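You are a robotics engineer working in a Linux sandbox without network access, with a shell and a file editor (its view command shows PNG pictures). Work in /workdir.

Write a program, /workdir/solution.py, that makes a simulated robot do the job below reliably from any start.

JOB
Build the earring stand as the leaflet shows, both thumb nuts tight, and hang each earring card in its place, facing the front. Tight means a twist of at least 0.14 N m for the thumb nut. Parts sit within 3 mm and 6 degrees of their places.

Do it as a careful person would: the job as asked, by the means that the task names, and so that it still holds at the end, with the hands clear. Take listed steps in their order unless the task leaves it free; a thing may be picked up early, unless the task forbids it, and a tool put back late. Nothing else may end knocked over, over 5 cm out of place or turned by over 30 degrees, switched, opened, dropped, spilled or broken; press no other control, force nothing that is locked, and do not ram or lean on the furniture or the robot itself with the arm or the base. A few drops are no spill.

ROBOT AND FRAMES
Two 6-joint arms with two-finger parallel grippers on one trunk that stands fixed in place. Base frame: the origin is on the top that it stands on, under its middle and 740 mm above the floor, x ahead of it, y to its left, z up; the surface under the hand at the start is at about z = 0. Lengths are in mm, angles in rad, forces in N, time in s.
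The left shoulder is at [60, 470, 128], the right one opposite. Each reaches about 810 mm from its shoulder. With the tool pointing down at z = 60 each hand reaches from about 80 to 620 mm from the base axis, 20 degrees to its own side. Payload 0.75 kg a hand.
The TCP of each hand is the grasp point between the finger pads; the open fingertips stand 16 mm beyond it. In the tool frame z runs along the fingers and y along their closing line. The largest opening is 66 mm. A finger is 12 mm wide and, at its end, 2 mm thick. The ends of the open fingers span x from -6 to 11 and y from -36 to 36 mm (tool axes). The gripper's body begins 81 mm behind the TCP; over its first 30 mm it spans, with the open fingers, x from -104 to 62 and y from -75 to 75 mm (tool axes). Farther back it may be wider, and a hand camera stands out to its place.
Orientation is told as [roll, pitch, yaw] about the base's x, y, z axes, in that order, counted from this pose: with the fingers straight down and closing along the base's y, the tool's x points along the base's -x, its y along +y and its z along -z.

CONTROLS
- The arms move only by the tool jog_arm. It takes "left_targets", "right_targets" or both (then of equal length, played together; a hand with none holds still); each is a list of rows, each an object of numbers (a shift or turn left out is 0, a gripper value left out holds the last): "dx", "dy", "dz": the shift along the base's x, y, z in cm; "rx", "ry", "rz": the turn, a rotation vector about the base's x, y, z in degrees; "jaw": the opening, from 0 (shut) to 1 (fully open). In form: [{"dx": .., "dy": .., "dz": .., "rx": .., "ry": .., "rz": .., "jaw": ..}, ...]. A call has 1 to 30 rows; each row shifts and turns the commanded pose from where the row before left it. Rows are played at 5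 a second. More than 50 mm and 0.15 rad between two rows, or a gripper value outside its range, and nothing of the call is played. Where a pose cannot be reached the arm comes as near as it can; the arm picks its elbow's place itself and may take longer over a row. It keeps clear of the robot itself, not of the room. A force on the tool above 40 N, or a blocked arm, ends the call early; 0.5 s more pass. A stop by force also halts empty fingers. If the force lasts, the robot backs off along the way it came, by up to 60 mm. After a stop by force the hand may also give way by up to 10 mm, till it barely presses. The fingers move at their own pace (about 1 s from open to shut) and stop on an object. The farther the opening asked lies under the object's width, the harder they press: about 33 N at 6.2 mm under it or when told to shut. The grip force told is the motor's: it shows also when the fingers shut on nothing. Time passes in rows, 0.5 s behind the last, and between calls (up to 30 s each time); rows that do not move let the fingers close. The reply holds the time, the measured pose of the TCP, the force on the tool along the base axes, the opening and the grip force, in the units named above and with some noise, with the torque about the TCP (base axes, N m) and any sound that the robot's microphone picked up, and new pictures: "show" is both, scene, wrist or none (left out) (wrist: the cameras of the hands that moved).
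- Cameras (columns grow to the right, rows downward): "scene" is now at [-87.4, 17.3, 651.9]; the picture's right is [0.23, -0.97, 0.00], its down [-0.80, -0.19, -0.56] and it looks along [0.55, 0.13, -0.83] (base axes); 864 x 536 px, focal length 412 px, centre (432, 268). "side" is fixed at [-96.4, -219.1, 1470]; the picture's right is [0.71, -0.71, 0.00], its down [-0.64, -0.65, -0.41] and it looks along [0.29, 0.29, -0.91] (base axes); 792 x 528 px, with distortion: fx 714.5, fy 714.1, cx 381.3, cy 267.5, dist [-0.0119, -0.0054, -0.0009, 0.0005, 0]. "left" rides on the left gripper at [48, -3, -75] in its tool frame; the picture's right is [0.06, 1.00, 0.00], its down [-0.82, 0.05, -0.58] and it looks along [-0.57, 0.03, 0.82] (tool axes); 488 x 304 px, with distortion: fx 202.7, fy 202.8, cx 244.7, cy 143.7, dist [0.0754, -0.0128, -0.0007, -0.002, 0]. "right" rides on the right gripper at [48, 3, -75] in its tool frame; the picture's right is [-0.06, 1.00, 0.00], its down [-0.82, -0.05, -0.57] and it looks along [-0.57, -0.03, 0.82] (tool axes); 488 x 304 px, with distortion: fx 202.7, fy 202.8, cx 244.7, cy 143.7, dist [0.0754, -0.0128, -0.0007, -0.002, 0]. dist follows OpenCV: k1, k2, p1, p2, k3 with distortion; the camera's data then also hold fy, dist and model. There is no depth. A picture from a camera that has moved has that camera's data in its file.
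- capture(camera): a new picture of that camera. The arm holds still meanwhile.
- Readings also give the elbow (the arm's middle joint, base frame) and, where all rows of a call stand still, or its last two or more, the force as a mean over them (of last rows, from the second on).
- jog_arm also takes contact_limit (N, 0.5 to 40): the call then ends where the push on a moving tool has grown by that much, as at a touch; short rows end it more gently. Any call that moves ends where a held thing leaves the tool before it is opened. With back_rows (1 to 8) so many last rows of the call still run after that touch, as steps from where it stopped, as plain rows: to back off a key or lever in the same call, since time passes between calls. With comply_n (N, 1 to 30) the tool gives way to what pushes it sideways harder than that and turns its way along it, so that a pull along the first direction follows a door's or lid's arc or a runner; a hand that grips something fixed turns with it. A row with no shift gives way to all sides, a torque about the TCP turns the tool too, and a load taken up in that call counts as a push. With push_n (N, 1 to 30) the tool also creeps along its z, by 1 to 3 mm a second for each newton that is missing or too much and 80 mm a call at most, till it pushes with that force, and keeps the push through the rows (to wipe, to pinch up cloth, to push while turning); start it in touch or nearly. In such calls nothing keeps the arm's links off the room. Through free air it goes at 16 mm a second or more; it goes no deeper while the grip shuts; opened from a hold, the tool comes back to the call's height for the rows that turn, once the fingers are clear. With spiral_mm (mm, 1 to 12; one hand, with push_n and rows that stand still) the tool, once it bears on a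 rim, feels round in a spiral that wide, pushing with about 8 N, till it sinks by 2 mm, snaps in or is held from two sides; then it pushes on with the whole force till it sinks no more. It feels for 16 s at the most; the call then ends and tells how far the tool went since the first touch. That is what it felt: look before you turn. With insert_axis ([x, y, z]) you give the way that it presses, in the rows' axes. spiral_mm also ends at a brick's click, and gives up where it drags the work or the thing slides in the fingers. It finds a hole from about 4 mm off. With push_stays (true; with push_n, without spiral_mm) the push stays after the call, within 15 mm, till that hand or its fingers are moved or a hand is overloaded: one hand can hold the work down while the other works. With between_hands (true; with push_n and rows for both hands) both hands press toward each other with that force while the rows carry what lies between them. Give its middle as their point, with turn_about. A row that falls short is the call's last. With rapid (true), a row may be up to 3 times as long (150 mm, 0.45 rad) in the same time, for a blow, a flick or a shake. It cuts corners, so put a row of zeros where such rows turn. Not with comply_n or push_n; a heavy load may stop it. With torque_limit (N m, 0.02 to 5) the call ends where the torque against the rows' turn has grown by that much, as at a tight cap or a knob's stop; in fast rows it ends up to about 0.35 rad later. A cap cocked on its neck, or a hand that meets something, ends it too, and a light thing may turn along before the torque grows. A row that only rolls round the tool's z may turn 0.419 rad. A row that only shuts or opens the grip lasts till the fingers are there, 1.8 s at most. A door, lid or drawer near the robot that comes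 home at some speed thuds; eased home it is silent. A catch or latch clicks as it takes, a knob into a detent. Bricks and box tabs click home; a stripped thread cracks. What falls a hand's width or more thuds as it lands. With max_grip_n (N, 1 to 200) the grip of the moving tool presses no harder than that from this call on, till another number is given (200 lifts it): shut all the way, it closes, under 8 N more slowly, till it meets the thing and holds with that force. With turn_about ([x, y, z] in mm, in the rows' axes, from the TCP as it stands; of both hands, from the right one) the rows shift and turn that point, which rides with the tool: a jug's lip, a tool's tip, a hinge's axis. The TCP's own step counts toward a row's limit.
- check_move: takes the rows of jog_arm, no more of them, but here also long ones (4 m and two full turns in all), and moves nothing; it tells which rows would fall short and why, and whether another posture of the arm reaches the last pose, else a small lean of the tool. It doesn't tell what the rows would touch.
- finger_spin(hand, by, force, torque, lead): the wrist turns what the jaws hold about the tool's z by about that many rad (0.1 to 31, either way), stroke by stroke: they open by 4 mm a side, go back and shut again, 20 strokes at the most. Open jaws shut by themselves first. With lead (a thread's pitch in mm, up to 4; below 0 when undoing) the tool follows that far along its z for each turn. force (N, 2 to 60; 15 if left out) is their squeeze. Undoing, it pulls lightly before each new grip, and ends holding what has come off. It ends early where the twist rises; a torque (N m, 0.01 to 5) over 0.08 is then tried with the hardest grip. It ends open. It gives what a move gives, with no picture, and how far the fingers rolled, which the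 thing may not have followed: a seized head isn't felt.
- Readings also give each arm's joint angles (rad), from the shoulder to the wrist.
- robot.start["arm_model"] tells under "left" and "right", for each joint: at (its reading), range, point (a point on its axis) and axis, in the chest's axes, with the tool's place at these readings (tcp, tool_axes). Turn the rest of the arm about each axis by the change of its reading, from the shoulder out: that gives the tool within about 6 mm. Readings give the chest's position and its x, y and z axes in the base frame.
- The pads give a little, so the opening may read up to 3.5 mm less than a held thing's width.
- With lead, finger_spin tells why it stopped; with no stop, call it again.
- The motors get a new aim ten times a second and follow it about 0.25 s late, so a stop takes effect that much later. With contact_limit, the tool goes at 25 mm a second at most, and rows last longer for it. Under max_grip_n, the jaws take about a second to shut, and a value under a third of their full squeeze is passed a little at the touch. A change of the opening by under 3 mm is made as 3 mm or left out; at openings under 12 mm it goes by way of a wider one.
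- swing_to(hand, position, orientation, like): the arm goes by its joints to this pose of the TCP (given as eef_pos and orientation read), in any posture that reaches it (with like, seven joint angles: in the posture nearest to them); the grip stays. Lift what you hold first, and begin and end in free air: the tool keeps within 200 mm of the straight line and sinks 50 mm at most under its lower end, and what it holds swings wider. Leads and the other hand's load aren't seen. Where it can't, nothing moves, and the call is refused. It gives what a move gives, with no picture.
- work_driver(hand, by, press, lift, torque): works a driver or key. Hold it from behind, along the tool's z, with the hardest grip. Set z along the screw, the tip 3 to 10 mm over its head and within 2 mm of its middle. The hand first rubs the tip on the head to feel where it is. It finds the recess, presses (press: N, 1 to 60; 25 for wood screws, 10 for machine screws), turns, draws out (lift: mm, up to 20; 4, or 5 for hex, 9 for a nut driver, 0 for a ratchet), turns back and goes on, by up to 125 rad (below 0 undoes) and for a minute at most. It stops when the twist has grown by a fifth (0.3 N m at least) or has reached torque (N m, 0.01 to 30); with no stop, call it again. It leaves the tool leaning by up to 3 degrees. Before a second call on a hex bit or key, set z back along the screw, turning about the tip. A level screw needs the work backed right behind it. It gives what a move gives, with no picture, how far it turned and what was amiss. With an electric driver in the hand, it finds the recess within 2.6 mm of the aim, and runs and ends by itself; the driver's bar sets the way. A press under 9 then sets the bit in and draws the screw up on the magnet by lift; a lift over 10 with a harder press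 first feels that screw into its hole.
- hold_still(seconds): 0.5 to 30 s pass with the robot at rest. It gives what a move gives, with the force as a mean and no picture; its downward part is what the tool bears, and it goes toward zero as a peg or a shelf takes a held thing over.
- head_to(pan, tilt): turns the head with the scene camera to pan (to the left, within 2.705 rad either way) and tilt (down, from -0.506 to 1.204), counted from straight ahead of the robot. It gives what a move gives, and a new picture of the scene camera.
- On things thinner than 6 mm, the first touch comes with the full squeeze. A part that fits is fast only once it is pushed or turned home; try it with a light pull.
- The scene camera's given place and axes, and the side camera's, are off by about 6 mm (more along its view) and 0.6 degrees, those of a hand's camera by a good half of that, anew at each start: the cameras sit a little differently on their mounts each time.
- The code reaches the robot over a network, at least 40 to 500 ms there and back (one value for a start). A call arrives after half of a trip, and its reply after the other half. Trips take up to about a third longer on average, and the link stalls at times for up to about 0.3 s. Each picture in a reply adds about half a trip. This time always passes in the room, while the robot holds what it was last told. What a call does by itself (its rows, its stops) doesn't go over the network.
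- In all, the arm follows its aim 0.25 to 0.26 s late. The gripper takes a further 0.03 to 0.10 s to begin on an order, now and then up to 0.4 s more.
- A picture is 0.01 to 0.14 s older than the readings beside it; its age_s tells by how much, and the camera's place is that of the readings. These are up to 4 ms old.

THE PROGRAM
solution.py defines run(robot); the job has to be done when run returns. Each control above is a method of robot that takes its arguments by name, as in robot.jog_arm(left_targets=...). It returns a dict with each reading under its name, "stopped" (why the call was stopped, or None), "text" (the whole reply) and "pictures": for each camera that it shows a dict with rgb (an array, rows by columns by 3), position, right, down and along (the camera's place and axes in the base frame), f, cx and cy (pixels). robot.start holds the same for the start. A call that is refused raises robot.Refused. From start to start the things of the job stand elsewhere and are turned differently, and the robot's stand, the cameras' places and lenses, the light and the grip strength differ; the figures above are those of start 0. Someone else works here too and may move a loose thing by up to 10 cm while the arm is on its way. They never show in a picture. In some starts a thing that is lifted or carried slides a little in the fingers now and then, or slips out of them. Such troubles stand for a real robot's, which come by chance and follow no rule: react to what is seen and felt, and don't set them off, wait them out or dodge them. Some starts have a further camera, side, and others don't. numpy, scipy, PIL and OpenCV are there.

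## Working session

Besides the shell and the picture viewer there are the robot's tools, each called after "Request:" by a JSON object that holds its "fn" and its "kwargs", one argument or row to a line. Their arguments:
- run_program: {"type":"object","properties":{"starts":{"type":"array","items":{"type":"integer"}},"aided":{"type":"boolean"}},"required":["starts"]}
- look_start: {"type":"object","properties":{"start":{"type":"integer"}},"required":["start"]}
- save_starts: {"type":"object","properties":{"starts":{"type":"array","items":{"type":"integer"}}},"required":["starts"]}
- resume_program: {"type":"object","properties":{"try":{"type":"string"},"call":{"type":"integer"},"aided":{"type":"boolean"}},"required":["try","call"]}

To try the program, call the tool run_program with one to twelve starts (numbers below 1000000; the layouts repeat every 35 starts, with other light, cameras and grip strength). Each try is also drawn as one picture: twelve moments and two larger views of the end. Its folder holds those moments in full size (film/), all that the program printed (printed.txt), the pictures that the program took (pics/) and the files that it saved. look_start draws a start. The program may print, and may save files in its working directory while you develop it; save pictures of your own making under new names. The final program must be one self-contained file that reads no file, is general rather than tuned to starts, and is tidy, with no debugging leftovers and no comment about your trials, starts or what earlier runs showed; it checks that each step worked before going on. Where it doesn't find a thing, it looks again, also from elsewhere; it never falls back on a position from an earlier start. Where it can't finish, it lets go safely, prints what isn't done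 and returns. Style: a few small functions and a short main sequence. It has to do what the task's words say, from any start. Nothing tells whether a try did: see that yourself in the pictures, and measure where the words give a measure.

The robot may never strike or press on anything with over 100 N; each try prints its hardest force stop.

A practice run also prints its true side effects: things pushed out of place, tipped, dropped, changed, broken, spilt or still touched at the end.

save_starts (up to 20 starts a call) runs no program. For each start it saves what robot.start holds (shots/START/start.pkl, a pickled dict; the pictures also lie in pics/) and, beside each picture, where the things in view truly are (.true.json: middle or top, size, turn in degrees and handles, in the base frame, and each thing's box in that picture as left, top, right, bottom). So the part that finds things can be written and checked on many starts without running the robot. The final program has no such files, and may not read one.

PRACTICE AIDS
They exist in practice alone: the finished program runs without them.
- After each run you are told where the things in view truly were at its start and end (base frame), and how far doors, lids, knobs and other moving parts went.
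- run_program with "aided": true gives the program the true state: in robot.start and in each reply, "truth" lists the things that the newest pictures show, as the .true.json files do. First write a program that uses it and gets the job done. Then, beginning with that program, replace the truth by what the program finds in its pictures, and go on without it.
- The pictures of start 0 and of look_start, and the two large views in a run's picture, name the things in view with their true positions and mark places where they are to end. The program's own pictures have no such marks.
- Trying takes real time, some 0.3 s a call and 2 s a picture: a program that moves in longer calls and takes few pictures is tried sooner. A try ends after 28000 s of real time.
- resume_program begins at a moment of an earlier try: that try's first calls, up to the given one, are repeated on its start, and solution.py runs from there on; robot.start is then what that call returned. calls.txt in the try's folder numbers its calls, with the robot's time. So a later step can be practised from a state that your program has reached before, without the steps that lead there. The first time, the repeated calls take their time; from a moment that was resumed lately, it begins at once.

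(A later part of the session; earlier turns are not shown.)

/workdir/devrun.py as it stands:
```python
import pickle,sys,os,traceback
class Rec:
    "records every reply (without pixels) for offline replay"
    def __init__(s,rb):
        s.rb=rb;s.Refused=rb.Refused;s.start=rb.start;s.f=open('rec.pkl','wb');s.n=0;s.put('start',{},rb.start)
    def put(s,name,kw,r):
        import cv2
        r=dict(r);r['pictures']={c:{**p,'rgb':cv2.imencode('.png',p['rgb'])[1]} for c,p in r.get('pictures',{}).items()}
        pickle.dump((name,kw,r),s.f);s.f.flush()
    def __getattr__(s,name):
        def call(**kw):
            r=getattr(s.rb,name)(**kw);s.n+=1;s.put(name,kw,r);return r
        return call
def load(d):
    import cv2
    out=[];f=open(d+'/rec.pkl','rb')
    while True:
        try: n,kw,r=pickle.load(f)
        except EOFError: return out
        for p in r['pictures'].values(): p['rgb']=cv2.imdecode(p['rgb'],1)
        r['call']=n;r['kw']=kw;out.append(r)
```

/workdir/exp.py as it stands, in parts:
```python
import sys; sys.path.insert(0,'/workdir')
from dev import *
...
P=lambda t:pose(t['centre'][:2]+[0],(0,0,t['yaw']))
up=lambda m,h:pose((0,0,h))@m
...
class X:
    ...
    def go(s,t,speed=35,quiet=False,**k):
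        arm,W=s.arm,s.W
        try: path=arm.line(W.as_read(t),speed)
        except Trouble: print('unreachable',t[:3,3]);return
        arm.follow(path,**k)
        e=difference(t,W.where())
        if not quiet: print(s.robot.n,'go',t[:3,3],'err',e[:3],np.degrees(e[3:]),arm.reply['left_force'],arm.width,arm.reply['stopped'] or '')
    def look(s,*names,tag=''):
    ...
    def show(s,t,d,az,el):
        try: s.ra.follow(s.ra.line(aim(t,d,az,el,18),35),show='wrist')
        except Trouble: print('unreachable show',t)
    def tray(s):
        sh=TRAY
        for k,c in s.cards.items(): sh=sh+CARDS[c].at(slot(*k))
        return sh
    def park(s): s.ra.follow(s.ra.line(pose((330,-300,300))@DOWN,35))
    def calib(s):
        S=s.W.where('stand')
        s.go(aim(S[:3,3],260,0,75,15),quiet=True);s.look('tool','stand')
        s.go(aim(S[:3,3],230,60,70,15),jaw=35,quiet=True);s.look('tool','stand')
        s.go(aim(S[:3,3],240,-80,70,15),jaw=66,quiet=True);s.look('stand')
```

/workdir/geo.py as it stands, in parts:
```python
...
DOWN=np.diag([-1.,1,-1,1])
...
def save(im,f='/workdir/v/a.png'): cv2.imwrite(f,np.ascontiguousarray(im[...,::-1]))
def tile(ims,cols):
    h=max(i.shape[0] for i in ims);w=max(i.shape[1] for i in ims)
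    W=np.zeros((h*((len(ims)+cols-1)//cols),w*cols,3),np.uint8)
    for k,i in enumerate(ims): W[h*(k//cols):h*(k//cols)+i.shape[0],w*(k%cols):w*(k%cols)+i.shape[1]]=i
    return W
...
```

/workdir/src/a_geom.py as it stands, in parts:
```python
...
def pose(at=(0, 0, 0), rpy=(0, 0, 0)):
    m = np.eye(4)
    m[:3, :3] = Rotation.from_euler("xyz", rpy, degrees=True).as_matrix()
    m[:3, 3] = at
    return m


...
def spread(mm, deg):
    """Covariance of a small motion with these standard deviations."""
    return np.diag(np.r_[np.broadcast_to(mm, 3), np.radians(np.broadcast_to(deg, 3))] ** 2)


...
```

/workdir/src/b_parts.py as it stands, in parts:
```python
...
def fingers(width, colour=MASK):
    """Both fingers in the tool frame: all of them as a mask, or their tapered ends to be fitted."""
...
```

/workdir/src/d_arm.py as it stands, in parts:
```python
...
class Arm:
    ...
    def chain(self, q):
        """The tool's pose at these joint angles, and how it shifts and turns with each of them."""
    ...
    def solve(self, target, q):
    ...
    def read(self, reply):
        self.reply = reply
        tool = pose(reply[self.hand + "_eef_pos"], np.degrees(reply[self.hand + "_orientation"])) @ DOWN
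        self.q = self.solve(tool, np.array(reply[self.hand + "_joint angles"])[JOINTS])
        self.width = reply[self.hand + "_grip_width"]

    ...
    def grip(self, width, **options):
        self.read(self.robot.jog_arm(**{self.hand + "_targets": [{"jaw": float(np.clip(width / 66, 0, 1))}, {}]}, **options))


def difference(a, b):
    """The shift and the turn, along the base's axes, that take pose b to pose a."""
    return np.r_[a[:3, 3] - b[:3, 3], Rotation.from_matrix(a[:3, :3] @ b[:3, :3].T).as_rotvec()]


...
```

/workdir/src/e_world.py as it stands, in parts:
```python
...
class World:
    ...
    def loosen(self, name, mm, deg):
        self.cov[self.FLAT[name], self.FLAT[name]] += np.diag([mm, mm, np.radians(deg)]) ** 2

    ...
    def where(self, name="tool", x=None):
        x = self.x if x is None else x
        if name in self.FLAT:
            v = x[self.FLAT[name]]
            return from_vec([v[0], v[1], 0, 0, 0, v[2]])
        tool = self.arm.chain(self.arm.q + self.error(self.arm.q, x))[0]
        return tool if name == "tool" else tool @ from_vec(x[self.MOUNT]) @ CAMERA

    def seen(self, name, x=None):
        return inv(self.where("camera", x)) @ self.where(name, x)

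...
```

Request:
{"fn": "run_program", "kwargs": {
  "starts": [0],
  "aided": true
}}

```text
start 0: the program ran to its end; ended at 33 s after 21 calls; force stops 0; side effects: none; picture: runs/009_start0/film.png
truly, at the start (base frame, mm): earring stand base middle [346.0, 212.0, 18.0], turned -90.0 degrees; stepped side middle [361.0, 518.0, 84.0], turned -87.0 degrees; stepped side middle [363.0, 478.0, 84.0], turned -87.0 degrees; card rail middle [360.0, 364.0, 32.0], turned 3.0 degrees; card rail middle [359.0, 390.0, 32.0], turned 3.0 degrees; card rail middle [358.0, 416.0, 32.0], turned 3.0 degrees; stall sign middle [357.0, 441.0, 45.0], turned 3.0 degrees; earring card middle [436.0, 3.0, 31.0], turned -93.0 degrees; earring card middle [383.0, 62.0, 31.0], turned -93.0 degrees; earring card middle [489.0, -56.0, 31.0], turned -93.0 degrees; earring card middle [378.0, -50.0, 31.0], turned -93.0 degrees; earring card middle [439.0, 59.0, 31.0], turned -93.0 degrees; earring card middle [492.0, 0.0, 31.0], turned -93.0 degrees; earring card middle [433.0, -53.0, 31.0], turned -93.0 degrees; earring card middle [380.0, 6.0, 31.0], turned -93.0 degrees; earring card middle [495.0, 56.0, 31.0], turned -93.0 degrees
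truly, at the end (base frame, mm): earring stand base middle [346.0, 212.0, 18.0], turned -90.0 degrees; stepped side middle [361.0, 518.0, 84.0], turned -87.0 degrees; stepped side middle [363.0, 478.0, 84.0], turned -87.0 degrees; card rail middle [360.0, 364.0, 32.0], turned 3.0 degrees; card rail middle [359.0, 390.0, 32.0], turned 3.0 degrees; card rail middle [358.0, 416.0, 32.0], turned 3.0 degrees; stall sign middle [357.0, 441.0, 45.0], turned 3.0 degrees; earring card middle [307.0, 0.0, 31.0], turned -91.0 degrees; earring card middle [250.0, 57.0, 31.0], turned -91.0 degrees; earring card middle [361.0, -57.0, 31.0], turned -91.0 degrees; earring card middle [249.0, -55.0, 31.0], turned -91.0 degrees; earring card middle [309.0, 56.0, 31.0], turned -91.0 degrees; earring card middle [363.0, -2.0, 31.0], turned -91.0 degrees; earring card middle [305.0, -56.0, 31.0], turned -91.0 degrees; earring card middle [248.0, 1.0, 31.0], turned -91.0 degrees; earring card middle [365.0, 54.0, 31.0], turned -91.0 degrees
2     tool 110 0.89 [0. 0. 0.]
2     stand 83 0.9 [ -2.95 -12.26   2.83]
4     tool 98 0.91 [ 0.01  0.03 -0.15]
4     stand 96 0.94 [ 0.62  0.83 -0.66]
6     stand 83 0.93 [-0.27  1.19  0.84]
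8     tray 421 0.8 [ 1.57 -0.82 -6.18]
10     tray 557 0.76 [2.11 0.24 0.16]
11 go [410.68  30.54  43.63] err [ 1.27 -1.48  4.67] [-0.28 -0.46 -0.  ] [-0.2, -0.4, 1.3] 65.9 
12     tray 641 0.66 [ 1.3  -0.44  0.31]
13 go [410.24  30.4   25.63] err [ 1.55 -2.31 -8.87] [-0.09 -0.13 -0.06] [-4.4, 6.5, 16.8] 65.1 
14     tray 629 0.62 [ 0.42 -0.32 -0.26]
15 go [310.24  30.4   25.63] err [-26.09  -8.64 -10.95] [ 1.11  1.88 -2.41] [9.3, -2.7, 9.5] 65.9 
16     tray 394 0.32 [0. 0. 0.]
tray [334.63  -0.61   0.    -0.    -0.   -92.32]
17 go [260.24  30.4   21.63] err [-33.51  -8.   -16.02] [ 1.42  2.33 -2.36] [11.1, -1.3, 12.0] 65.9 
18     tray 493 0.36 [0. 0. 0.]
tray [284.63  -0.61   0.    -0.    -0.   -92.32]
19 go [260.24  30.4   93.63] err [-0.43 -1.88  7.71] [-1.1  -0.16 -0.07] [-0.2, -0.2, -2.1] 65.9 
20     tray 627 0.59 [-0.39 -1.17 -3.08]
tray [302.83   0.28   0.    -0.    -0.   -90.99]
```

```bash
cd /workdir
cat > solution.py <<'E'
import sys; sys.path.insert(0,'/workdir')
from exp import *
def run(robot):
    x=X(robot);W=x.W;arm=x.arm;go=x.go;look=x.look
    W.put('stand',P(x.T0[0]),.5,.3);x.calib()
    q=dict(quiet=True)
    W.put('tray',pose((433,3,0),(0,0,-93)),2,1)
    T=lambda:W.where('tray')
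    tip=pose((-4,0,-15.3))
    G=lambda:T()@pose((-30,-28,18),(0,0,90))@pose(rpy=(0,-6,0))@DOWN@tip
    go(up(G(),150)@pose((30,0,0)),**q);look('tray')
    go(up(G(),60),**q);look('tray');go(up(G(),10),15,**q);look('tray')
    g=G();T0=T()
    go(up(g,-3),6,pressing=True);a=W.where()
    d=pose((-200,20,0))
    go(d@up(g,-3),12,pressing=True);b=W.where();go(b,10)
    W.put('tray',pose(b[:3,3]*(1,1,0)-a[:3,3]*(1,1,0))@T0,10,5)
    go(up(b,70),15);look('tray');print('tray',lgd(T()))
    def fitcard(v,c,m,cov,oth):
        v.pose=W.where('camera');return Fit(v,CARDS[c],m,cov,[(fingers(arm.width),W.seen('tool'))]+oth)
    for n,(k,force) in enumerate([((-1,1),6),((-1,-1),6),((-1,0),3),((0,1),3),((0,-1),12),((1,-1),12),((0,0),33)]):
        c=x.cards[k];G=lambda:T()@pose((56*k[0],56*k[1]+3.15,52))@DOWN@tip
        W.loosen('tray',2,1)
        go(up(G(),60),jaw=22,**q);look('tray');go(up(G(),8),15,**q);look('tray');go(G(),5,**q);go(G(),5,**q);look('tray');go(G(),5)
        arm.grip(0,max_grip_n=force);print(k,'grip',arm.width,arm.reply['left_finger_force'])
        del x.cards[k];g=W.where()
        for h in (8,20):
            go(up(g,h),3,**q);v=look();f=Fit(v,x.tray(),W.seen('tray'),spread(3,1.5),[(fingers(arm.width),W.seen('tool'))])
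            print('   lifted',h,'tray',lgd(inv(W.seen('tray'))@f.pose),round(f.share,2))
            if abs(lgd(inv(W.seen('tray'))@f.pose)[2])>5: return
        go(up(g,100),20,**q);v=look()
        m=W.seen('tool')@inv(tip)@DOWN@pose((0,0,2.4));f=fitcard(v,c,m,spread(2,4),[]);print('   inhand',lgd(inv(m)@f.pose),f.share,arm.width)
        if n in (0,4):
            go(pose((300,100,230),(0,0,-90))@DOWN,**q);x.park();x.show((300,100,200),140,90,0);x.park()
        go(pose((300+n*15,200,75),(0,0,-90))@DOWN,**q);arm.grip(22);go(up(W.where(),60),**q)
E
```

```text
(no output)
```

Request:
{"fn": "run_program", "kwargs": {
  "starts": [0],
  "aided": true
}}

```text
start 0: the program ran to its end; ended at 235 s after 151 calls; force stops 0; side effects: none; picture: runs/010_start0/film.png
truly, at the start (base frame, mm): earring stand base middle [346.0, 212.0, 18.0], turned -90.0 degrees; stepped side middle [361.0, 518.0, 84.0], turned -87.0 degrees; stepped side middle [363.0, 478.0, 84.0], turned -87.0 degrees; card rail middle [360.0, 364.0, 32.0], turned 3.0 degrees; card rail middle [359.0, 390.0, 32.0], turned 3.0 degrees; card rail middle [358.0, 416.0, 32.0], turned 3.0 degrees; stall sign middle [357.0, 441.0, 45.0], turned 3.0 degrees; earring card middle [436.0, 3.0, 31.0], turned -93.0 degrees; earring card middle [383.0, 62.0, 31.0], turned -93.0 degrees; earring card middle [489.0, -56.0, 31.0], turned -93.0 degrees; earring card middle [378.0, -50.0, 31.0], turned -93.0 degrees; earring card middle [439.0, 59.0, 31.0], turned -93.0 degrees; earring card middle [492.0, 0.0, 31.0], turned -93.0 degrees; earring card middle [433.0, -53.0, 31.0], turned -93.0 degrees; earring card middle [380.0, 6.0, 31.0], turned -93.0 degrees; earring card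 middle [495.0, 56.0, 31.0], turned -93.0 degrees
truly, at the end (base frame, mm): earring stand base middle [346.0, 212.0, 18.0], turned -90.0 degrees; stepped side middle [361.0, 518.0, 84.0], turned -87.0 degrees; stepped side middle [363.0, 478.0, 84.0], turned -87.0 degrees; card rail middle [360.0, 364.0, 32.0], turned 3.0 degrees; card rail middle [359.0, 390.0, 32.0], turned 3.0 degrees; card rail middle [358.0, 416.0, 32.0], turned 3.0 degrees; stall sign middle [357.0, 441.0, 45.0], turned 3.0 degrees; earring card middle [412.0, 203.0, 25.0], turned -70.0 degrees; earring card middle [312.0, 252.0, 25.0], turned -102.0 degrees; earring card middle [320.0, -40.0, 31.0], turned -90.0 degrees; earring card middle [382.0, 207.0, 24.0], turned -59.0 degrees; earring card middle [342.0, 207.0, 19.0], turned -92.0 degrees; earring card middle [323.0, 215.0, 25.0], turned -60.0 degrees; earring card middle [264.0, -39.0, 31.0], turned -90.0 degrees; earring card middle [208.0, 17.0, 31.0], turned -90.0 degrees; earring card middle [283.0, 249.0, 19.0], turned -108.0 degrees
46     tray 445 0.55 [ 0.34 -0.38 -0.23]
47 go [214.01  73.24  67.3 ] err [0.74 0.06 0.85] [-0.21 -0.17 -0.06] [0.9, -0.6, 0.0] 22.2 
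(-1, -1) grip 7.0 26.4
   lifted 8 tray [ 0.06 -0.48  0.35 -0.13  0.02  0.06] 0.62
   lifted 20 tray [ 0.05 -0.27  0.51 -0.26 -0.08  0.16] 0.61
   inhand [-0.27 -0.25  0.34  0.27  2.63 -0.19] 0.7827355343488199 7.0
59     tray 315 0.7 [ 2.08  0.94 -0.78]
61     tray 383 0.68 [ 1.64 -0.15 -0.35]
64     tray 405 0.68 [ 0.55  0.03 -0.07]
65 go [270.95  72.45  67.3 ] err [-1.46 -0.7   1.06] [ 0.01 -0.3  -0.41] [-0.2, 1.1, -0.6] 22.2 
(-1, 0) grip 7.4 21.4
   lifted 8 tray [ 0.39  0.13  0.01 -0.15 -0.02  0.08] 0.71
   lifted 20 tray [ 0.64  0.16  0.1  -0.38  0.03  0.04] 0.7
   inhand [ 0.29 -0.15  0.5   0.52 -2.32  0.2 ] 0.4837328353631168 7.0
77     tray 346 0.55 [2.76 1.46 2.99]
79     tray 385 0.5 [2.12 0.72 0.42]
82     tray 384 0.47 [0. 0. 0.]
83 go [327.34  13.27  67.3 ] err [ 0.32 -1.27  3.2 ] [-0.38 -0.08 -0.05] [0.2, -0.2, -0.1] 22.2 
(0, 1) grip 7.4 20.7
   lifted 8 tray [-0.43 -1.53 -1.34 -0.19  0.95  0.46] 0.49
   lifted 20 tray [-0.78 -1.46 -1.48 -0.21 -0.57  1.2 ] 0.51
   inhand [ 1.43  0.05  1.81 -2.17  4.41  1.02] 0.5862486660014088 7.4
95     tray 295 0.57 [ 1.73 -0.28 -3.9 ]
97     tray 352 0.54 [ 1.15 -0.99 -0.81]
100     tray 342 0.56 [ 0.27 -0.58 -0.45]
101 go [213.68  15.66  67.3 ] err [-1.63 -0.58 -1.73] [0.12 0.32 0.06] [1.3, 4.1, 6.7] 21.4 
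(0, -1) grip 6.6 12.9
   lifted 8 tray [ 0.54 -0.07  0.64  0.   -0.59 -0.11] 0.67
   lifted 20 tray [ 0.44 -0.41  0.72 -0.18 -0.34 -0.09] 0.66
   inhand [ 1.92 -0.5  -0.   -0.07  0.27  0.6 ] 0.3052406635772772 0.0
117     tray 278 0.68 [ 1.92  0.35 -2.42]
119     tray 324 0.62 [ 1.56  0.81 -0.76]
122     tray 307 0.63 [ 0.57 -0.39  0.33]
123 go [213.82 -39.58  67.3 ] err [-0.58  0.09  1.88] [-0.07  0.01 -0.06] [-0.7, 1.0, -0.7] 21.8 
(1, -1) grip 7.4 11.8
   lifted 8 tray [-0.06 -0.51  0.63  0.13  0.15  0.13] 0.66
   lifted 20 tray [-0.08 -0.47  1.1  -0.08  0.15  0.15] 0.64
   inhand [-0.37 -0.14 -0.39 -0.44  3.42  0.24] 0.7202494179923324 7.4
135     tray 239 0.56 [ 1.83  0.47 -0.42]
137     tray 307 0.62 [ 1.29 -0.16  0.33]
140     tray 306 0.6 [ 0.64 -0.29 -0.36]
141 go [270.63  15.15  67.3 ] err [0.1  0.68 0.04] [-0.09 -0.07  0.02] [-1.1, 1.2, -0.6] 21.8 
(0, 0) grip 7.0 32.7
   lifted 8 tray [ 0.43 -0.07 -0.53  0.81  0.5   0.56] 0.61
   lifted 20 tray [ 0.25 -0.19 -0.28  0.71  0.11  0.34] 0.61
   inhand [-0.38 -0.23 -0.79 -0.2  -1.1  -0.83] 0.6012018333639024 7.0
```

```bash
cd /workdir; head -32 runs/010_start0/printed.txt | tail -27| cut -c1-150; python - <<'E'
from dev import *
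from devrun import load
L=load('runs/010_start0');S=pickle.load(open('runs/010_start0/shots.pkl','rb'))
ims=[]
def cr(p,b,s=3): return cv2.resize(np.clip(255*(p['rgb'][::-1,::-1][b[1]:b[3],b[0]:b[2]]/255)**.7,0,255).astype(np.uint8),None,fx=s,fy=s,interpolation=2)
for i,r in enumerate(L):
    if 'right' in r['pictures'] and i: ims.append(cr(r['pictures']['right'],(220,130,340,270)))
for n in (46,50,52,54,64,72,82,90,100,104,106,108,122,130,140,148):
    ims.append(cr(L[n]['pictures']['left'],(185,130,305,270))); cv2.putText(ims[-1],str(n),(5,25),0,1,(255,0,255),2)
save(tile(ims,6))
E
```

```text
8     tray 409 0.81 [ 1.53 -0.81 -6.46]
10     tray 557 0.78 [2.36 0.25 0.46]
12     tray 630 0.66 [ 1.38 -0.35  0.2 ]
13 go [410.38  30.33  30.63] err [ 0.66 -0.87 -3.66] [-0.04 -0.15 -0.16] [-1.1, 1.8, 12.4] 65.1 
14 go [210.38  50.33  30.63] err [-19.18  -3.48  -7.48] [ 0.79  1.4  -2.13] [5.9, -3.2, 4.1] 65.9 
15 go [229.56  53.82  38.12] err [-1.05  0.04 -0.22] [ 0.04  0.31 -0.28] [0.5, -0.4, -0.4] 65.9 
16 go [229.56  53.82 108.12] err [-0.07 -0.87  4.66] [-0.63  0.01 -0.4 ] [0.1, 0.0, -1.4] 65.9 
17     tray 495 0.52 [ 2.35  0.67 -3.31]
tray [266.63  20.4    0.    -0.    -0.   -90.67]
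19     tray 422 0.56 [3.85 1.49 0.81]
21     tray 498 0.62 [ 2.29  0.21 -0.54]
24     tray 498 0.61 [ 0.25 -0.02 -0.48]
25 go [326.82  69.64  67.3 ] err [0.91 0.29 2.16] [-0.16 -0.03 -0.25] [0.4, -0.4, -1.3] 21.8 
(-1, 1) grip 7.4 14.4
   lifted 8 tray [ 0.12 -0.27  0.17 -0.1  -0.17  0.11] 0.59
   lifted 20 tray [ 0.31 -0.69 -0.29 -0.37 -0.38  0.26] 0.55
   inhand [ 1.1   0.11  0.82 -1.3   0.75  1.38] 0.7111352808206967 7.4
41     tray 384 0.57 [ 1.38  0.05 -4.09]
43     tray 438 0.57 [ 1.23 -0.83 -1.34]
46     tray 445 0.55 [ 0.34 -0.38 -0.23]
47 go [214.01  73.24  67.3 ] err [0.74 0.06 0.85] [-0.21 -0.17 -0.06] [0.9, -0.6, 0.0] 22.2 
(-1, -1) grip 7.0 26.4
   lifted 8 tray [ 0.06 -0.48  0.35 -0.13  0.02  0.06] 0.62
   lifted 20 tray [ 0.05 -0.27  0.51 -0.26 -0.08  0.16] 0.61
   inhand [-0.27 -0.25  0.34  0.27  2.63 -0.19] 0.7827355343488199 7.0
59     tray 315 0.7 [ 2.08  0.94 -0.78]
61     tray 383 0.68 [ 1.64 -0.15 -0.35]
```

View /workdir/v/a.png

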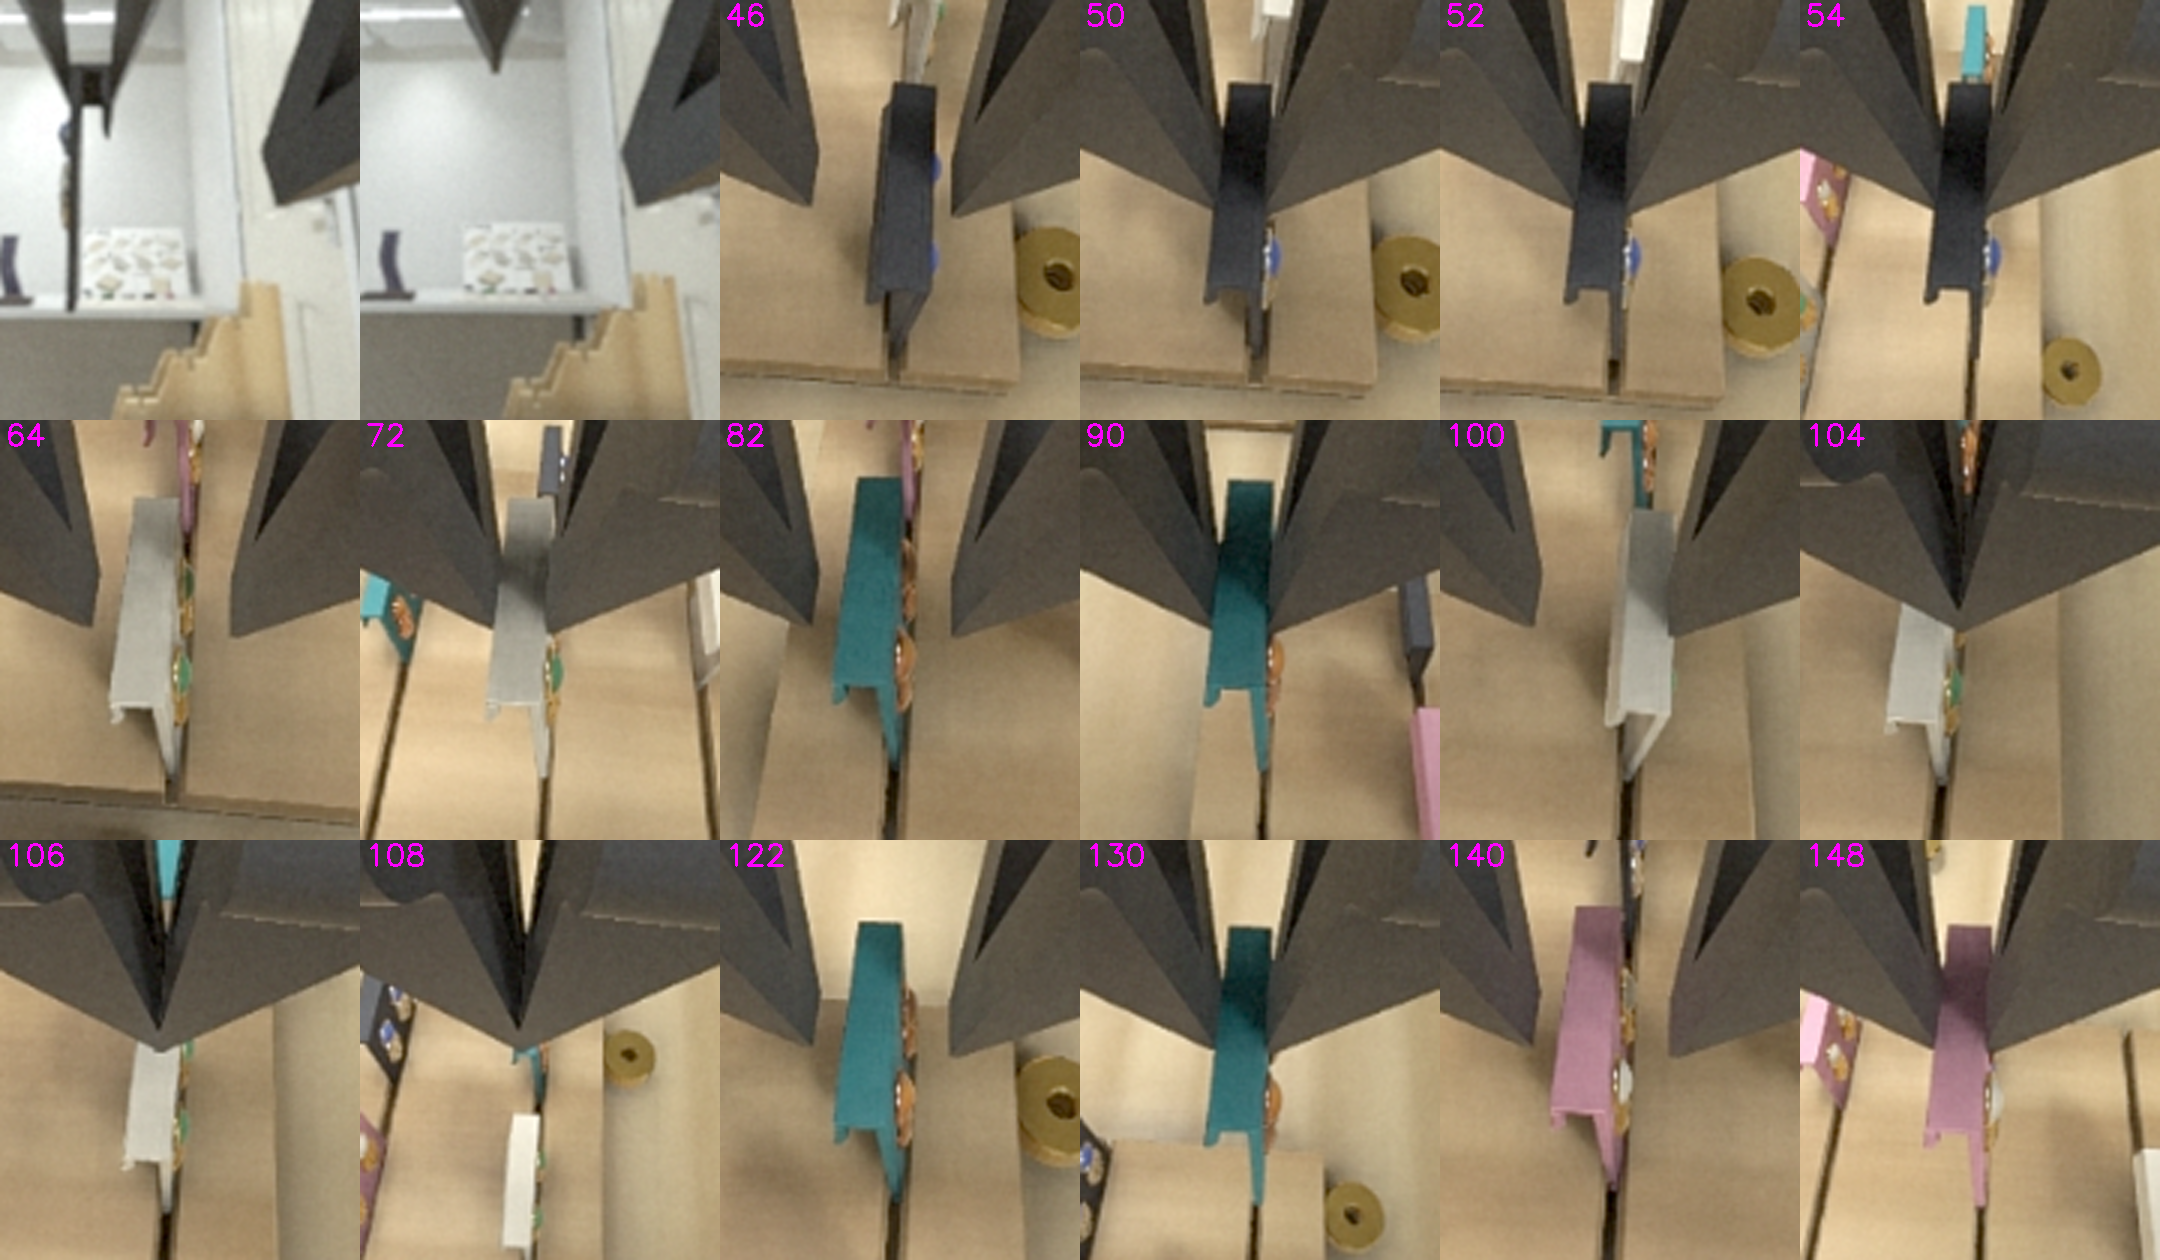

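```bash
cd /workdir
cat > fr1.py <<'E'
from dev import *
from devrun import load
def series(d,hand='left'):
    L=load(d)
    class R: start=L[0]
    a=Arm(R,hand);C=a.chain(a.q)[0];qc=a.q.copy();out=[];dirn=np.zeros(6)
    for i,r in enumerate(L[1:],1):
        rows=r['kw'].get(hand+'_targets',[]);q0=a.q.copy();c0=qc.copy();tr=[]
        for w in rows:
            v=np.array([w.get(k,0) for k in ('dx','dy','dz','rx','ry','rz')])
            C=C.copy();C[:3,3]+=v[:3]*10;C[:3,:3]=Rotation.from_rotvec(np.radians(v[3:])).as_matrix()@C[:3,:3];qc=a.solve(C,qc);tr.append(qc)
        a.read(r)
        out.append(dict(i=i,call=r['call'],t=r['time'],q=a.q.copy(),qc=qc.copy(),dq=a.q-q0,dc=qc-c0,n=len(rows),F=np.array(r[hand+'_force']),w=a.width,tr=np.array(tr),raw=np.array(r[hand+'_joint angles'])[JOINTS]))
    return a,out
if __name__=='__main__':
    a,S=series('runs/010_start0')
    np.set_printoptions(precision=2,linewidth=200)
    for s in S[16:66]: print(s['i'],s['call'][:3],s['n'],s['t'],'dq',np.degrees(s['dq']),'r',np.degrees(s['qc']-s['q']))
E
python fr1.py
```

```text
Traceback (most recent call last):
  File "/workdir/fr1.py", line 16, in <module>
    a,S=series('runs/010_start0')
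        ~~~~~~^^^^^^^^^^^^^^^^^^^
  File "/workdir/fr1.py", line 12, in series
    a.read(r)
    ~~~~~~^^^
  File "/workdir/src/d_arm.py", line 45, in read
    tool = pose(reply[self.hand + "_eef_pos"], np.degrees(reply[self.hand + "_orientation"])) @ DOWN
                ~~~~~^^^^^^^^^^^^^^^^^^^^^^^^
KeyError: 'left_eef_pos'
```

```bash
cd /workdir; python - <<'E'
from dev import *
from devrun import load
L=load('runs/010_start0');r=L[2];print(r.keys(),r['text'],{k:v for k,v in r['pictures']['left'].items() if k!='rgb'})
E
sed -i "s/^        a.read(r)$/        if r['call']=='capture': continue\n        a.read(r)/" fr1.py; python fr1.py
```

```text
dict_keys(['stopped', 'text', 'taken', 'truth', 'pictures', 'call', 'kw']) taken {'position': array([277.2, 207.7, 247.4]), 'right': array([-0.06,  1.  ,  0.01]), 'down': array([0.82, 0.05, 0.57]), 'along': array([ 0.57,  0.04, -0.82]), 'f': 202.7, 'cx': 244.7, 'cy': 143.7, 'fy': 202.8, 'dist': array([ 0.08, -0.01, -0.  , -0.  ,  0.  ]), 'model': 'radial', 'age_s': 0.048}
27 jog 7 48.5 dq [-0.06  0.02 -1.03 -0.12  1.59 -0.04] r [-0.04 -1.53 -0.64 -0.92 -0.22 -0.22]
29 jog 8 51.0 dq [-0.04 -0.96 -1.63  0.18  2.08 -0.05] r [ 0.53 -1.65 -0.39 -0.97 -0.5   0.41]
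31 jog 7 53.3 dq [  0.17  -2.27 -11.84  -0.28  13.41  -0.01] r [ 0.43 -1.44 -0.87 -0.98 -0.04  0.24]
33 jog 6 55.3 dq [ 0.56 -8.29  0.54 -0.28  7.41  0.64] r [ 0.61 -1.52  0.09 -0.97  0.04  0.63]
34 jog 0 58.5 dq [ 0.02 -0.13  0.1   0.    0.03  0.02] r [ 0.58 -1.39 -0.01 -0.97  0.01  0.6 ]
35 jog 0 64.8 dq [-0.65 -0.44  0.29 -0.41  0.12  0.08] r [ 1.24 -0.95 -0.3  -0.56 -0.1   0.52]
36 jog 0 71.1 dq [ 0.8   0.04 -0.19  0.14  0.18  0.31] r [ 0.44 -0.99 -0.11 -0.7  -0.28  0.21]
37 jog 11 73.9 dq [ -8.83 -10.35  46.02   0.45 -34.6   -8.72] r [ 0.02 -0.17  0.22 -0.78 -0.66  0.63]
38 jog 2 75.1 dq [-0.01 -0.04  0.26  0.02 -0.38  0.15] r [ 0.03 -0.14 -0.03 -0.79 -0.27  0.49]
39 jog 5 76.7 dq [-0.17 -4.17 -6.13  0.2  11.   -0.15] r [ 0.21 -1.1  -0.66 -0.87 -0.23  1.08]
40 jog 8 78.9 dq [ 20.55  13.27 -16.71  -0.58   2.81  20.48] r [ 0.68  0.2  -1.19 -0.96  0.18  0.77]
42 jog 7 81.2 dq [-0.05  2.53  5.47  0.31 -8.53  0.15] r [ 0.09  0.18 -0.15 -0.75  0.08  0.32]
44 jog 5 83.0 dq [ 0.26  0.54  0.84  0.03 -1.18 -0.11] r [ 0.47  0.27 -0.15 -0.58  0.16  0.11]
45 jog 2 84.1 dq [ 0.04  0.28 -0.1  -0.02  0.51  0.01] r [-0.13  0.11 -0.9  -0.39 -0.12 -0.12]
47 jog 2 85.3 dq [-0.05 -0.03  0.03  0.16 -0.05 -0.11] r [-0.18 -0.81 -0.02 -0.48 -0.31 -0.2 ]
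48 jog 2 87.9 dq [-0.27  0.01 -0.03  0.43  0.05 -0.59] r [ 0.08 -0.82  0.01 -0.91 -0.36  0.39]
49 jog 6 89.7 dq [-0.16 -0.26 -0.6   0.24  1.   -0.33] r [-0.02 -1.12 -1.   -0.63  0.23  0.13]
51 jog 8 92.1 dq [-0.03 -1.01 -1.33  0.03  2.24  0.03] r [ 0.55 -1.22 -0.99 -0.94  0.3   0.7 ]
53 jog 8 94.6 dq [  0.23  -3.5  -11.03  -0.58  14.39   0.46] r [ 0.49 -1.2  -0.61 -0.71 -0.02  0.49]
55 jog 9 97.2 dq [-21.75  -5.92  25.19   0.28 -20.87 -21.81] r [-0.41  0.09  1.06 -0.98 -0.81  0.19]
56 jog 2 98.4 dq [-0.61 -0.03  0.76  0.06 -0.24 -0.07] r [ 0.21  0.13  0.29 -1.04 -0.57  0.26]
57 jog 5 100.1 dq [-0.62 -3.91 -5.95 -0.05 10.96 -0.09] r [ 0.21 -0.89 -0.77 -0.94 -0.54  0.44]
58 jog 7 102.1 dq [ 16.13  15.09 -19.56  -0.94   3.87  15.47] r [ 0.59  0.18 -0.95 -1.09 -0.04  0.66]
60 jog 7 104.4 dq [ 0.21  3.1   5.17  0.43 -8.02 -0.04] r [ 0.41  0.23 -0.13 -0.52 -0.38  0.19]
62 jog 5 106.2 dq [ 0.16  0.72  1.02  0.5  -1.6   0.09] r [ 0.44  0.1  -0.13 -0.52 -0.16  0.12]
63 jog 2 107.2 dq [-0.01 -0.01 -0.06  0.16  0.04 -0.12] r [-0.1  -0.77 -0.93 -0.67  0.01  0.16]
65 jog 2 108.5 dq [-0.38  0.04 -0.16  0.1   0.18 -0.01] r [ 0.23 -0.93 -0.88 -1.06  0.    0.75]
66 jog 2 110.5 dq [-0.01 -0.03 -0.13 -0.05  0.04  0.29] r [ 0.24 -0.9  -0.75 -1.02 -0.03  0.46]
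67 jog 6 112.3 dq [-0.01 -0.02 -0.83 -0.02  1.4  -0.01] r [ 0.25 -1.42 -0.88 -1.04 -0.06  0.74]
69 jog 9 115.0 dq [ 0.01 -1.5  -1.37 -0.13  1.77  0.24] r [ 0.24 -1.13 -0.79 -0.98  0.12  0.49]
71 jog 7 117.2 dq [ -0.23  -2.74 -10.86  -0.18  13.88  -0.14] r [ 0.11 -1.16 -1.13 -0.83  0.3  -0.13]
73 jog 9 119.9 dq [-15.87  -9.96  29.56   0.32 -21.8  -16.81] r [-0.87  0.21  0.81 -1.17 -0.54 -0.12]
74 jog 2 121.1 dq [-0.9   0.22  0.63 -0.13  0.08 -0.28] r [ 0.04 -0.01  0.18 -1.04 -0.62  0.16]
75 jog 5 122.7 dq [-1.02 -3.19 -6.54 -0.06 10.9  -0.61] r [ 0.15 -1.15 -0.67 -1.08 -0.32  0.38]
76 jog 11 125.5 dq [ 15.74  30.2  -44.41  -1.1   14.18  14.71] r [ 0.36 -0.15 -0.74 -0.79 -0.1   0.39]
78 jog 7 127.8 dq [ 0.07  2.09  6.78  0.93 -8.94  0.36] r [ 0.29  0.07 -0.47 -0.29  0.2   0.38]
80 jog 4 129.4 dq [ 0.03  0.55  0.97  0.82 -0.59 -0.2 ] r [ 0.48  0.01 -0.14 -0.64 -0.19  0.12]
81 jog 3 130.6 dq [-0.02  0.1  -0.09 -0.   -0.29  0.02] r [ 0.62 -0.96 -0.92 -1.01 -0.06  0.7 ]
83 jog 3 132.1 dq [ 0.14  0.01 -0.11 -0.55 -0.01  0.22] r [ 0.61 -1.1  -1.29 -0.89  0.17  0.6 ]
84 jog 2 134.1 dq [ 0.03 -0.15  0.07 -0.03 -0.08 -0.08] r [ 0.58 -0.94 -1.36 -0.85  0.24  0.68]
85 jog 6 135.9 dq [ 0.04  0.06 -1.44 -0.07  1.47  0.09] r [ 0.57 -1.46 -0.83 -0.92 -0.02 -0.02]
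87 jog 8 138.3 dq [-0.04 -0.41 -1.64 -0.05  1.9  -0.22] r [ 0.06 -1.8  -0.91 -0.96  0.12  0.08]
89 jog 8 140.8 dq [ -0.04   0.22 -17.17  -0.3   16.22   0.34] r [ 0.09 -0.53 -1.   -0.76  0.1   0.05]
91 jog 14 144.5 dq [-15.93 -26.74  61.52   0.41 -34.68 -16.02] r [-0.22 -0.5   0.16 -1.04 -0.44  0.24]
92 jog 2 145.7 dq [-0.17  0.02  0.1  -0.09  0.25 -0.06] r [-0.06 -0.52  0.06 -0.95 -0.69  0.3 ]
93 jog 5 147.3 dq [-0.39 -4.16 -6.45 -0.02 10.54 -0.31] r [ 0.16 -0.79 -1.28 -0.98  0.    0.43]
94 jog 10 149.9 dq [ 27.96  18.15 -25.18  -1.1    7.25  27.92] r [ 0.39  0.   -1.01 -0.83  0.13  0.32]
96 jog 7 152.2 dq [-0.3   1.72  6.62  0.87 -8.62  0.37] r [ 0.04 -0.16  0.08 -0.67 -0.01  0.55]
98 jog 6 154.2 dq [ 0.09  0.06  1.5   0.03 -1.31  0.11] r [ 0.76  0.23 -0.22 -0.97  0.14  0.67]
99 jog 3 155.5 dq [ 0.32  0.17 -0.3  -0.6   0.32  0.08] r [ 0.77  0.48 -0.75 -0.43  0.01 -0.01]
```

```bash
cd /workdir; cat > /tmp/f.py <<'E'
import sys; sys.path.insert(0,'/workdir')
from fr1 import *
a,S=series('runs/010_start0')
np.set_printoptions(precision=2,linewidth=200)
D=np.degrees([s['raw']-s['q'] for s in S]);print('raw-ik mean',D.mean(0),'sd',D.std(0))
L=load('runs/010_start0')
R=np.array([r['right_eef_pos']+r['right_orientation']+r['right_joint angles'] for r in L[:33] if r['call']!='capture'])
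print(R.std(0)*np.r_[1,1,1,[57.3]*10])
p=None
for s in S[32:44]:
    if p: print(s['i'],s['n'],'dc',np.degrees(s['dc']),'draw',np.degrees(s['raw']-p['raw']),'dq',np.degrees(s['dq']))
    p=s
E
python /tmp/f.py
```

```text
raw-ik mean [ 0.   -0.03  0.05  0.   -0.02  0.  ] sd [0.04 0.05 0.07 0.05 0.07 0.05]
[0.07 0.06 0.07 0.04 0.   0.   0.03 0.   0.   0.   0.03 0.03 0.06]
51 8 dc [ 0.54 -1.11 -1.32 -0.28  2.31  0.59] draw [ 0.   -0.92 -1.55  0.    2.41  0.  ] dq [-0.03 -1.01 -1.33  0.03  2.24  0.03]
53 8 dc [  0.17  -3.48 -10.65  -0.35  14.08   0.25] draw [  0.17  -3.5  -10.89  -0.52  14.32   0.57] dq [  0.23  -3.5  -11.03  -0.58  14.39   0.46]
55 9 dc [-22.66  -4.62  26.85   0.02 -21.67 -22.11] draw [-21.72  -5.9   25.1    0.17 -20.8  -22.  ] dq [-21.75  -5.92  25.19   0.28 -20.87 -21.81]
56 2 dc [-0.  0. -0. -0. -0. -0.] draw [-0.57 -0.06  0.8   0.11 -0.29  0.  ] dq [-0.61 -0.03  0.76  0.06 -0.24 -0.07]
57 5 dc [-0.62 -4.92 -7.01  0.05 10.99  0.1 ] draw [-0.69 -3.9  -5.96 -0.11 11.   -0.06] dq [-0.62 -3.91 -5.95 -0.05 10.96 -0.09]
58 7 dc [ 16.51  16.16 -19.74  -1.09   4.37  15.68] draw [ 16.16  15.07 -19.42  -0.8    3.78  15.47] dq [ 16.13  15.09 -19.56  -0.94   3.87  15.47]
60 7 dc [ 0.03  3.15  5.99  0.99 -8.35 -0.51] draw [ 0.23  3.09  5.1   0.34 -8.08  0.  ] dq [ 0.21  3.1   5.17  0.43 -8.02 -0.04]
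62 5 dc [ 0.19  0.59  1.02  0.5  -1.38  0.02] draw [ 0.11  0.69  0.97  0.57 -1.43  0.  ] dq [ 0.16  0.72  1.02  0.5  -1.6   0.09]
63 2 dc [-0.55 -0.88 -0.86  0.01  0.21 -0.08] draw [ 0.    0.   -0.06  0.23  0.   -0.11] dq [-0.01 -0.01 -0.06  0.16  0.04 -0.12]
65 2 dc [-0.05 -0.12 -0.11 -0.29  0.17  0.58] draw [-0.34  0.11 -0.11  0.    0.23  0.  ] dq [-0.38  0.04 -0.16  0.1   0.18 -0.01]
66 2 dc [ 0.  0. -0. -0.  0.  0.] draw [ 0.   -0.11 -0.23 -0.11  0.    0.4 ] dq [-0.01 -0.03 -0.13 -0.05  0.04  0.29]
```

```bash
cd /workdir; cat > solution.py <<'E'
import sys; sys.path.insert(0,'/workdir')
from exp import *
def run(robot):
    x=X(robot);arm=x.arm;robot=x.robot
    x.go(pose((330,170,150))@DOWN)
    q0=arm.goal+arm.lead;st=dict(c=np.zeros(6));log=[];rng=np.random.default_rng(1)
    def play(cs,tag,still=1):
        rows=[]
        for c in cs:
            d=difference(arm.chain(q0+np.radians(c))[0],arm.chain(q0+np.radians(st['c']))[0]);st['c']=c
            rows.append(dict(zip(("dx","dy","dz","rx","ry","rz"),np.r_[d[:3]/10,np.degrees(d[3:])].tolist())))
        arm.read(robot.jog_arm(left_targets=rows+[{}]*still));log.append((tag,st['c'],np.degrees(arm.q-q0),arm.reply['time']))
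    S=np.array([1,1,1,1,-1,1.])
    play([-S,-2*S],'init')
    for k in list(range(-19,1))+list(range(-1,-26,-1)): play([S*k*.1],'stair',0)
    for sg in (1,-1):
        for k in range(6):
            t=rng.normal(size=6)*.3
            play([t-sg*S*1.,t-sg*S*2.,t-sg*S*2,t-sg*S*.8,t-sg*S*.4,t-sg*S*.15,t],'app%d'%sg);play([t],'rest%d'%sg,4)
    for amp,n in ((1.5,10),(1.5,18),(2.5,8)):
        for k in range(6):
            t=rng.normal(size=6)*.7;b=np.array([.7,1,.9,.5,-.5,.7])
            play([t+b*amp*(-1)**j*(1-j/n) for j in range(n+1)],'dith%g_%d'%(amp,n))
    pickle.dump(log,open('log.pkl','wb'))
E
cat > /tmp/g.py <<'E'
import sys; sys.path.insert(0,'/workdir')
from dev import *
log=pickle.load(open(sys.argv[1]+'/log.pkl','rb'))
np.set_printoptions(precision=2,linewidth=220)
st=[l for l in log if l[0]=='stair']
for j in range(6): print(j,' '.join('%.2f'%l[2][j] for l in st))
for tag in dict.fromkeys(l[0] for l in log):
    r=np.array([l[1]-l[2] for l in log if l[0]==tag]);print(tag,'mean',r.mean(0),'sd',r.std(0))
E
```

```text
(no output)
```

Request:
{"fn": "run_program", "kwargs": {
  "starts": [0]
}}

```text
start 0: the program crashed; ended at 133 s after 84 calls; force stops 0; side effects: none; picture: runs/011_start0/film.png
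truly, at the start (base frame, mm): earring stand base middle [346.0, 212.0, 18.0], turned -90.0 degrees; stepped side middle [361.0, 518.0, 84.0], turned -87.0 degrees; stepped side middle [363.0, 478.0, 84.0], turned -87.0 degrees; card rail middle [360.0, 364.0, 32.0], turned 3.0 degrees; card rail middle [359.0, 390.0, 32.0], turned 3.0 degrees; card rail middle [358.0, 416.0, 32.0], turned 3.0 degrees; stall sign middle [357.0, 441.0, 45.0], turned 3.0 degrees; earring card middle [436.0, 3.0, 31.0], turned -93.0 degrees; earring card middle [383.0, 62.0, 31.0], turned -93.0 degrees; earring card middle [489.0, -56.0, 31.0], turned -93.0 degrees; earring card middle [378.0, -50.0, 31.0], turned -93.0 degrees; earring card middle [439.0, 59.0, 31.0], turned -93.0 degrees; earring card middle [492.0, 0.0, 31.0], turned -93.0 degrees; earring card middle [433.0, -53.0, 31.0], turned -93.0 degrees; earring card middle [380.0, 6.0, 31.0], turned -93.0 degrees; earring card middle [495.0, 56.0, 31.0], turned -93.0 degrees
truly, at the end (base frame, mm): earring stand base middle [346.0, 212.0, 18.0], turned -90.0 degrees; stepped side middle [361.0, 518.0, 84.0], turned -87.0 degrees; stepped side middle [363.0, 478.0, 84.0], turned -87.0 degrees; card rail middle [360.0, 364.0, 32.0], turned 3.0 degrees; card rail middle [359.0, 390.0, 32.0], turned 3.0 degrees; card rail middle [358.0, 416.0, 32.0], turned 3.0 degrees; stall sign middle [357.0, 441.0, 45.0], turned 3.0 degrees; earring card middle [436.0, 3.0, 31.0], turned -93.0 degrees; earring card middle [383.0, 62.0, 31.0], turned -93.0 degrees; earring card middle [489.0, -56.0, 31.0], turned -93.0 degrees; earring card middle [378.0, -50.0, 31.0], turned -93.0 degrees; earring card middle [439.0, 59.0, 31.0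], turned -93.0 degrees; earring card middle [492.0, 0.0, 31.0], turned -93.0 degrees; earring card middle [433.0, -53.0, 31.0], turned -93.0 degrees; earring card middle [380.0, 6.0, 31.0], turned -93.0 degrees; earring card middle [495.0, 56.0, 31.0], turned -93.0 degrees
1 go [330. 170. 150.] err [ 2.2 -0.7  3.7] [-0.52 -0.4   0.  ] [-1.9, 2.3, -1.0] 65.9 
Traceback (most recent call last):
  File "solution.py", line 23, in run
    play([t+b*amp*(-1)**j*(1-j/n) for j in range(n+1)],'dith%g_%d'%(amp,n))
    ~~~~^^^^^^^^^^^^^^^^^^^^^^^^^^^^^^^^^^^^^^^^^^^^^^^^^^^^^^^^^^^^^^^^^^^
  File "solution.py", line 12, in play
    arm.read(robot.jog_arm(left_targets=rows+[{}]*still));log.append((tag,st['c'],np.degrees(arm.q-q0),arm.reply['time']))
             ~~~~~~~~~~~~~^^^^^^^^^^^^^^^^^^^^^^^^^^^^^^
  File "/workdir/devrun.py", line 12, in call
    r=getattr(s.rb,name)(**kw);s.n+=1;s.put(name,kw,r);return r
Refused: row 2 steps farther than a row can; nothing moved
```

```bash
cd /workdir; python /tmp/g.py runs/011_start0
```

```text
Traceback (most recent call last):
  File "/tmp/g.py", line 3, in <module>
    log=pickle.load(open(sys.argv[1]+'/log.pkl','rb'))
                    ~~~~^^^^^^^^^^^^^^^^^^^^^^^^^^^^^
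FileNotFoundError: [Errno 2] No such file or directory: 'runs/011_start0/log.pkl'
```

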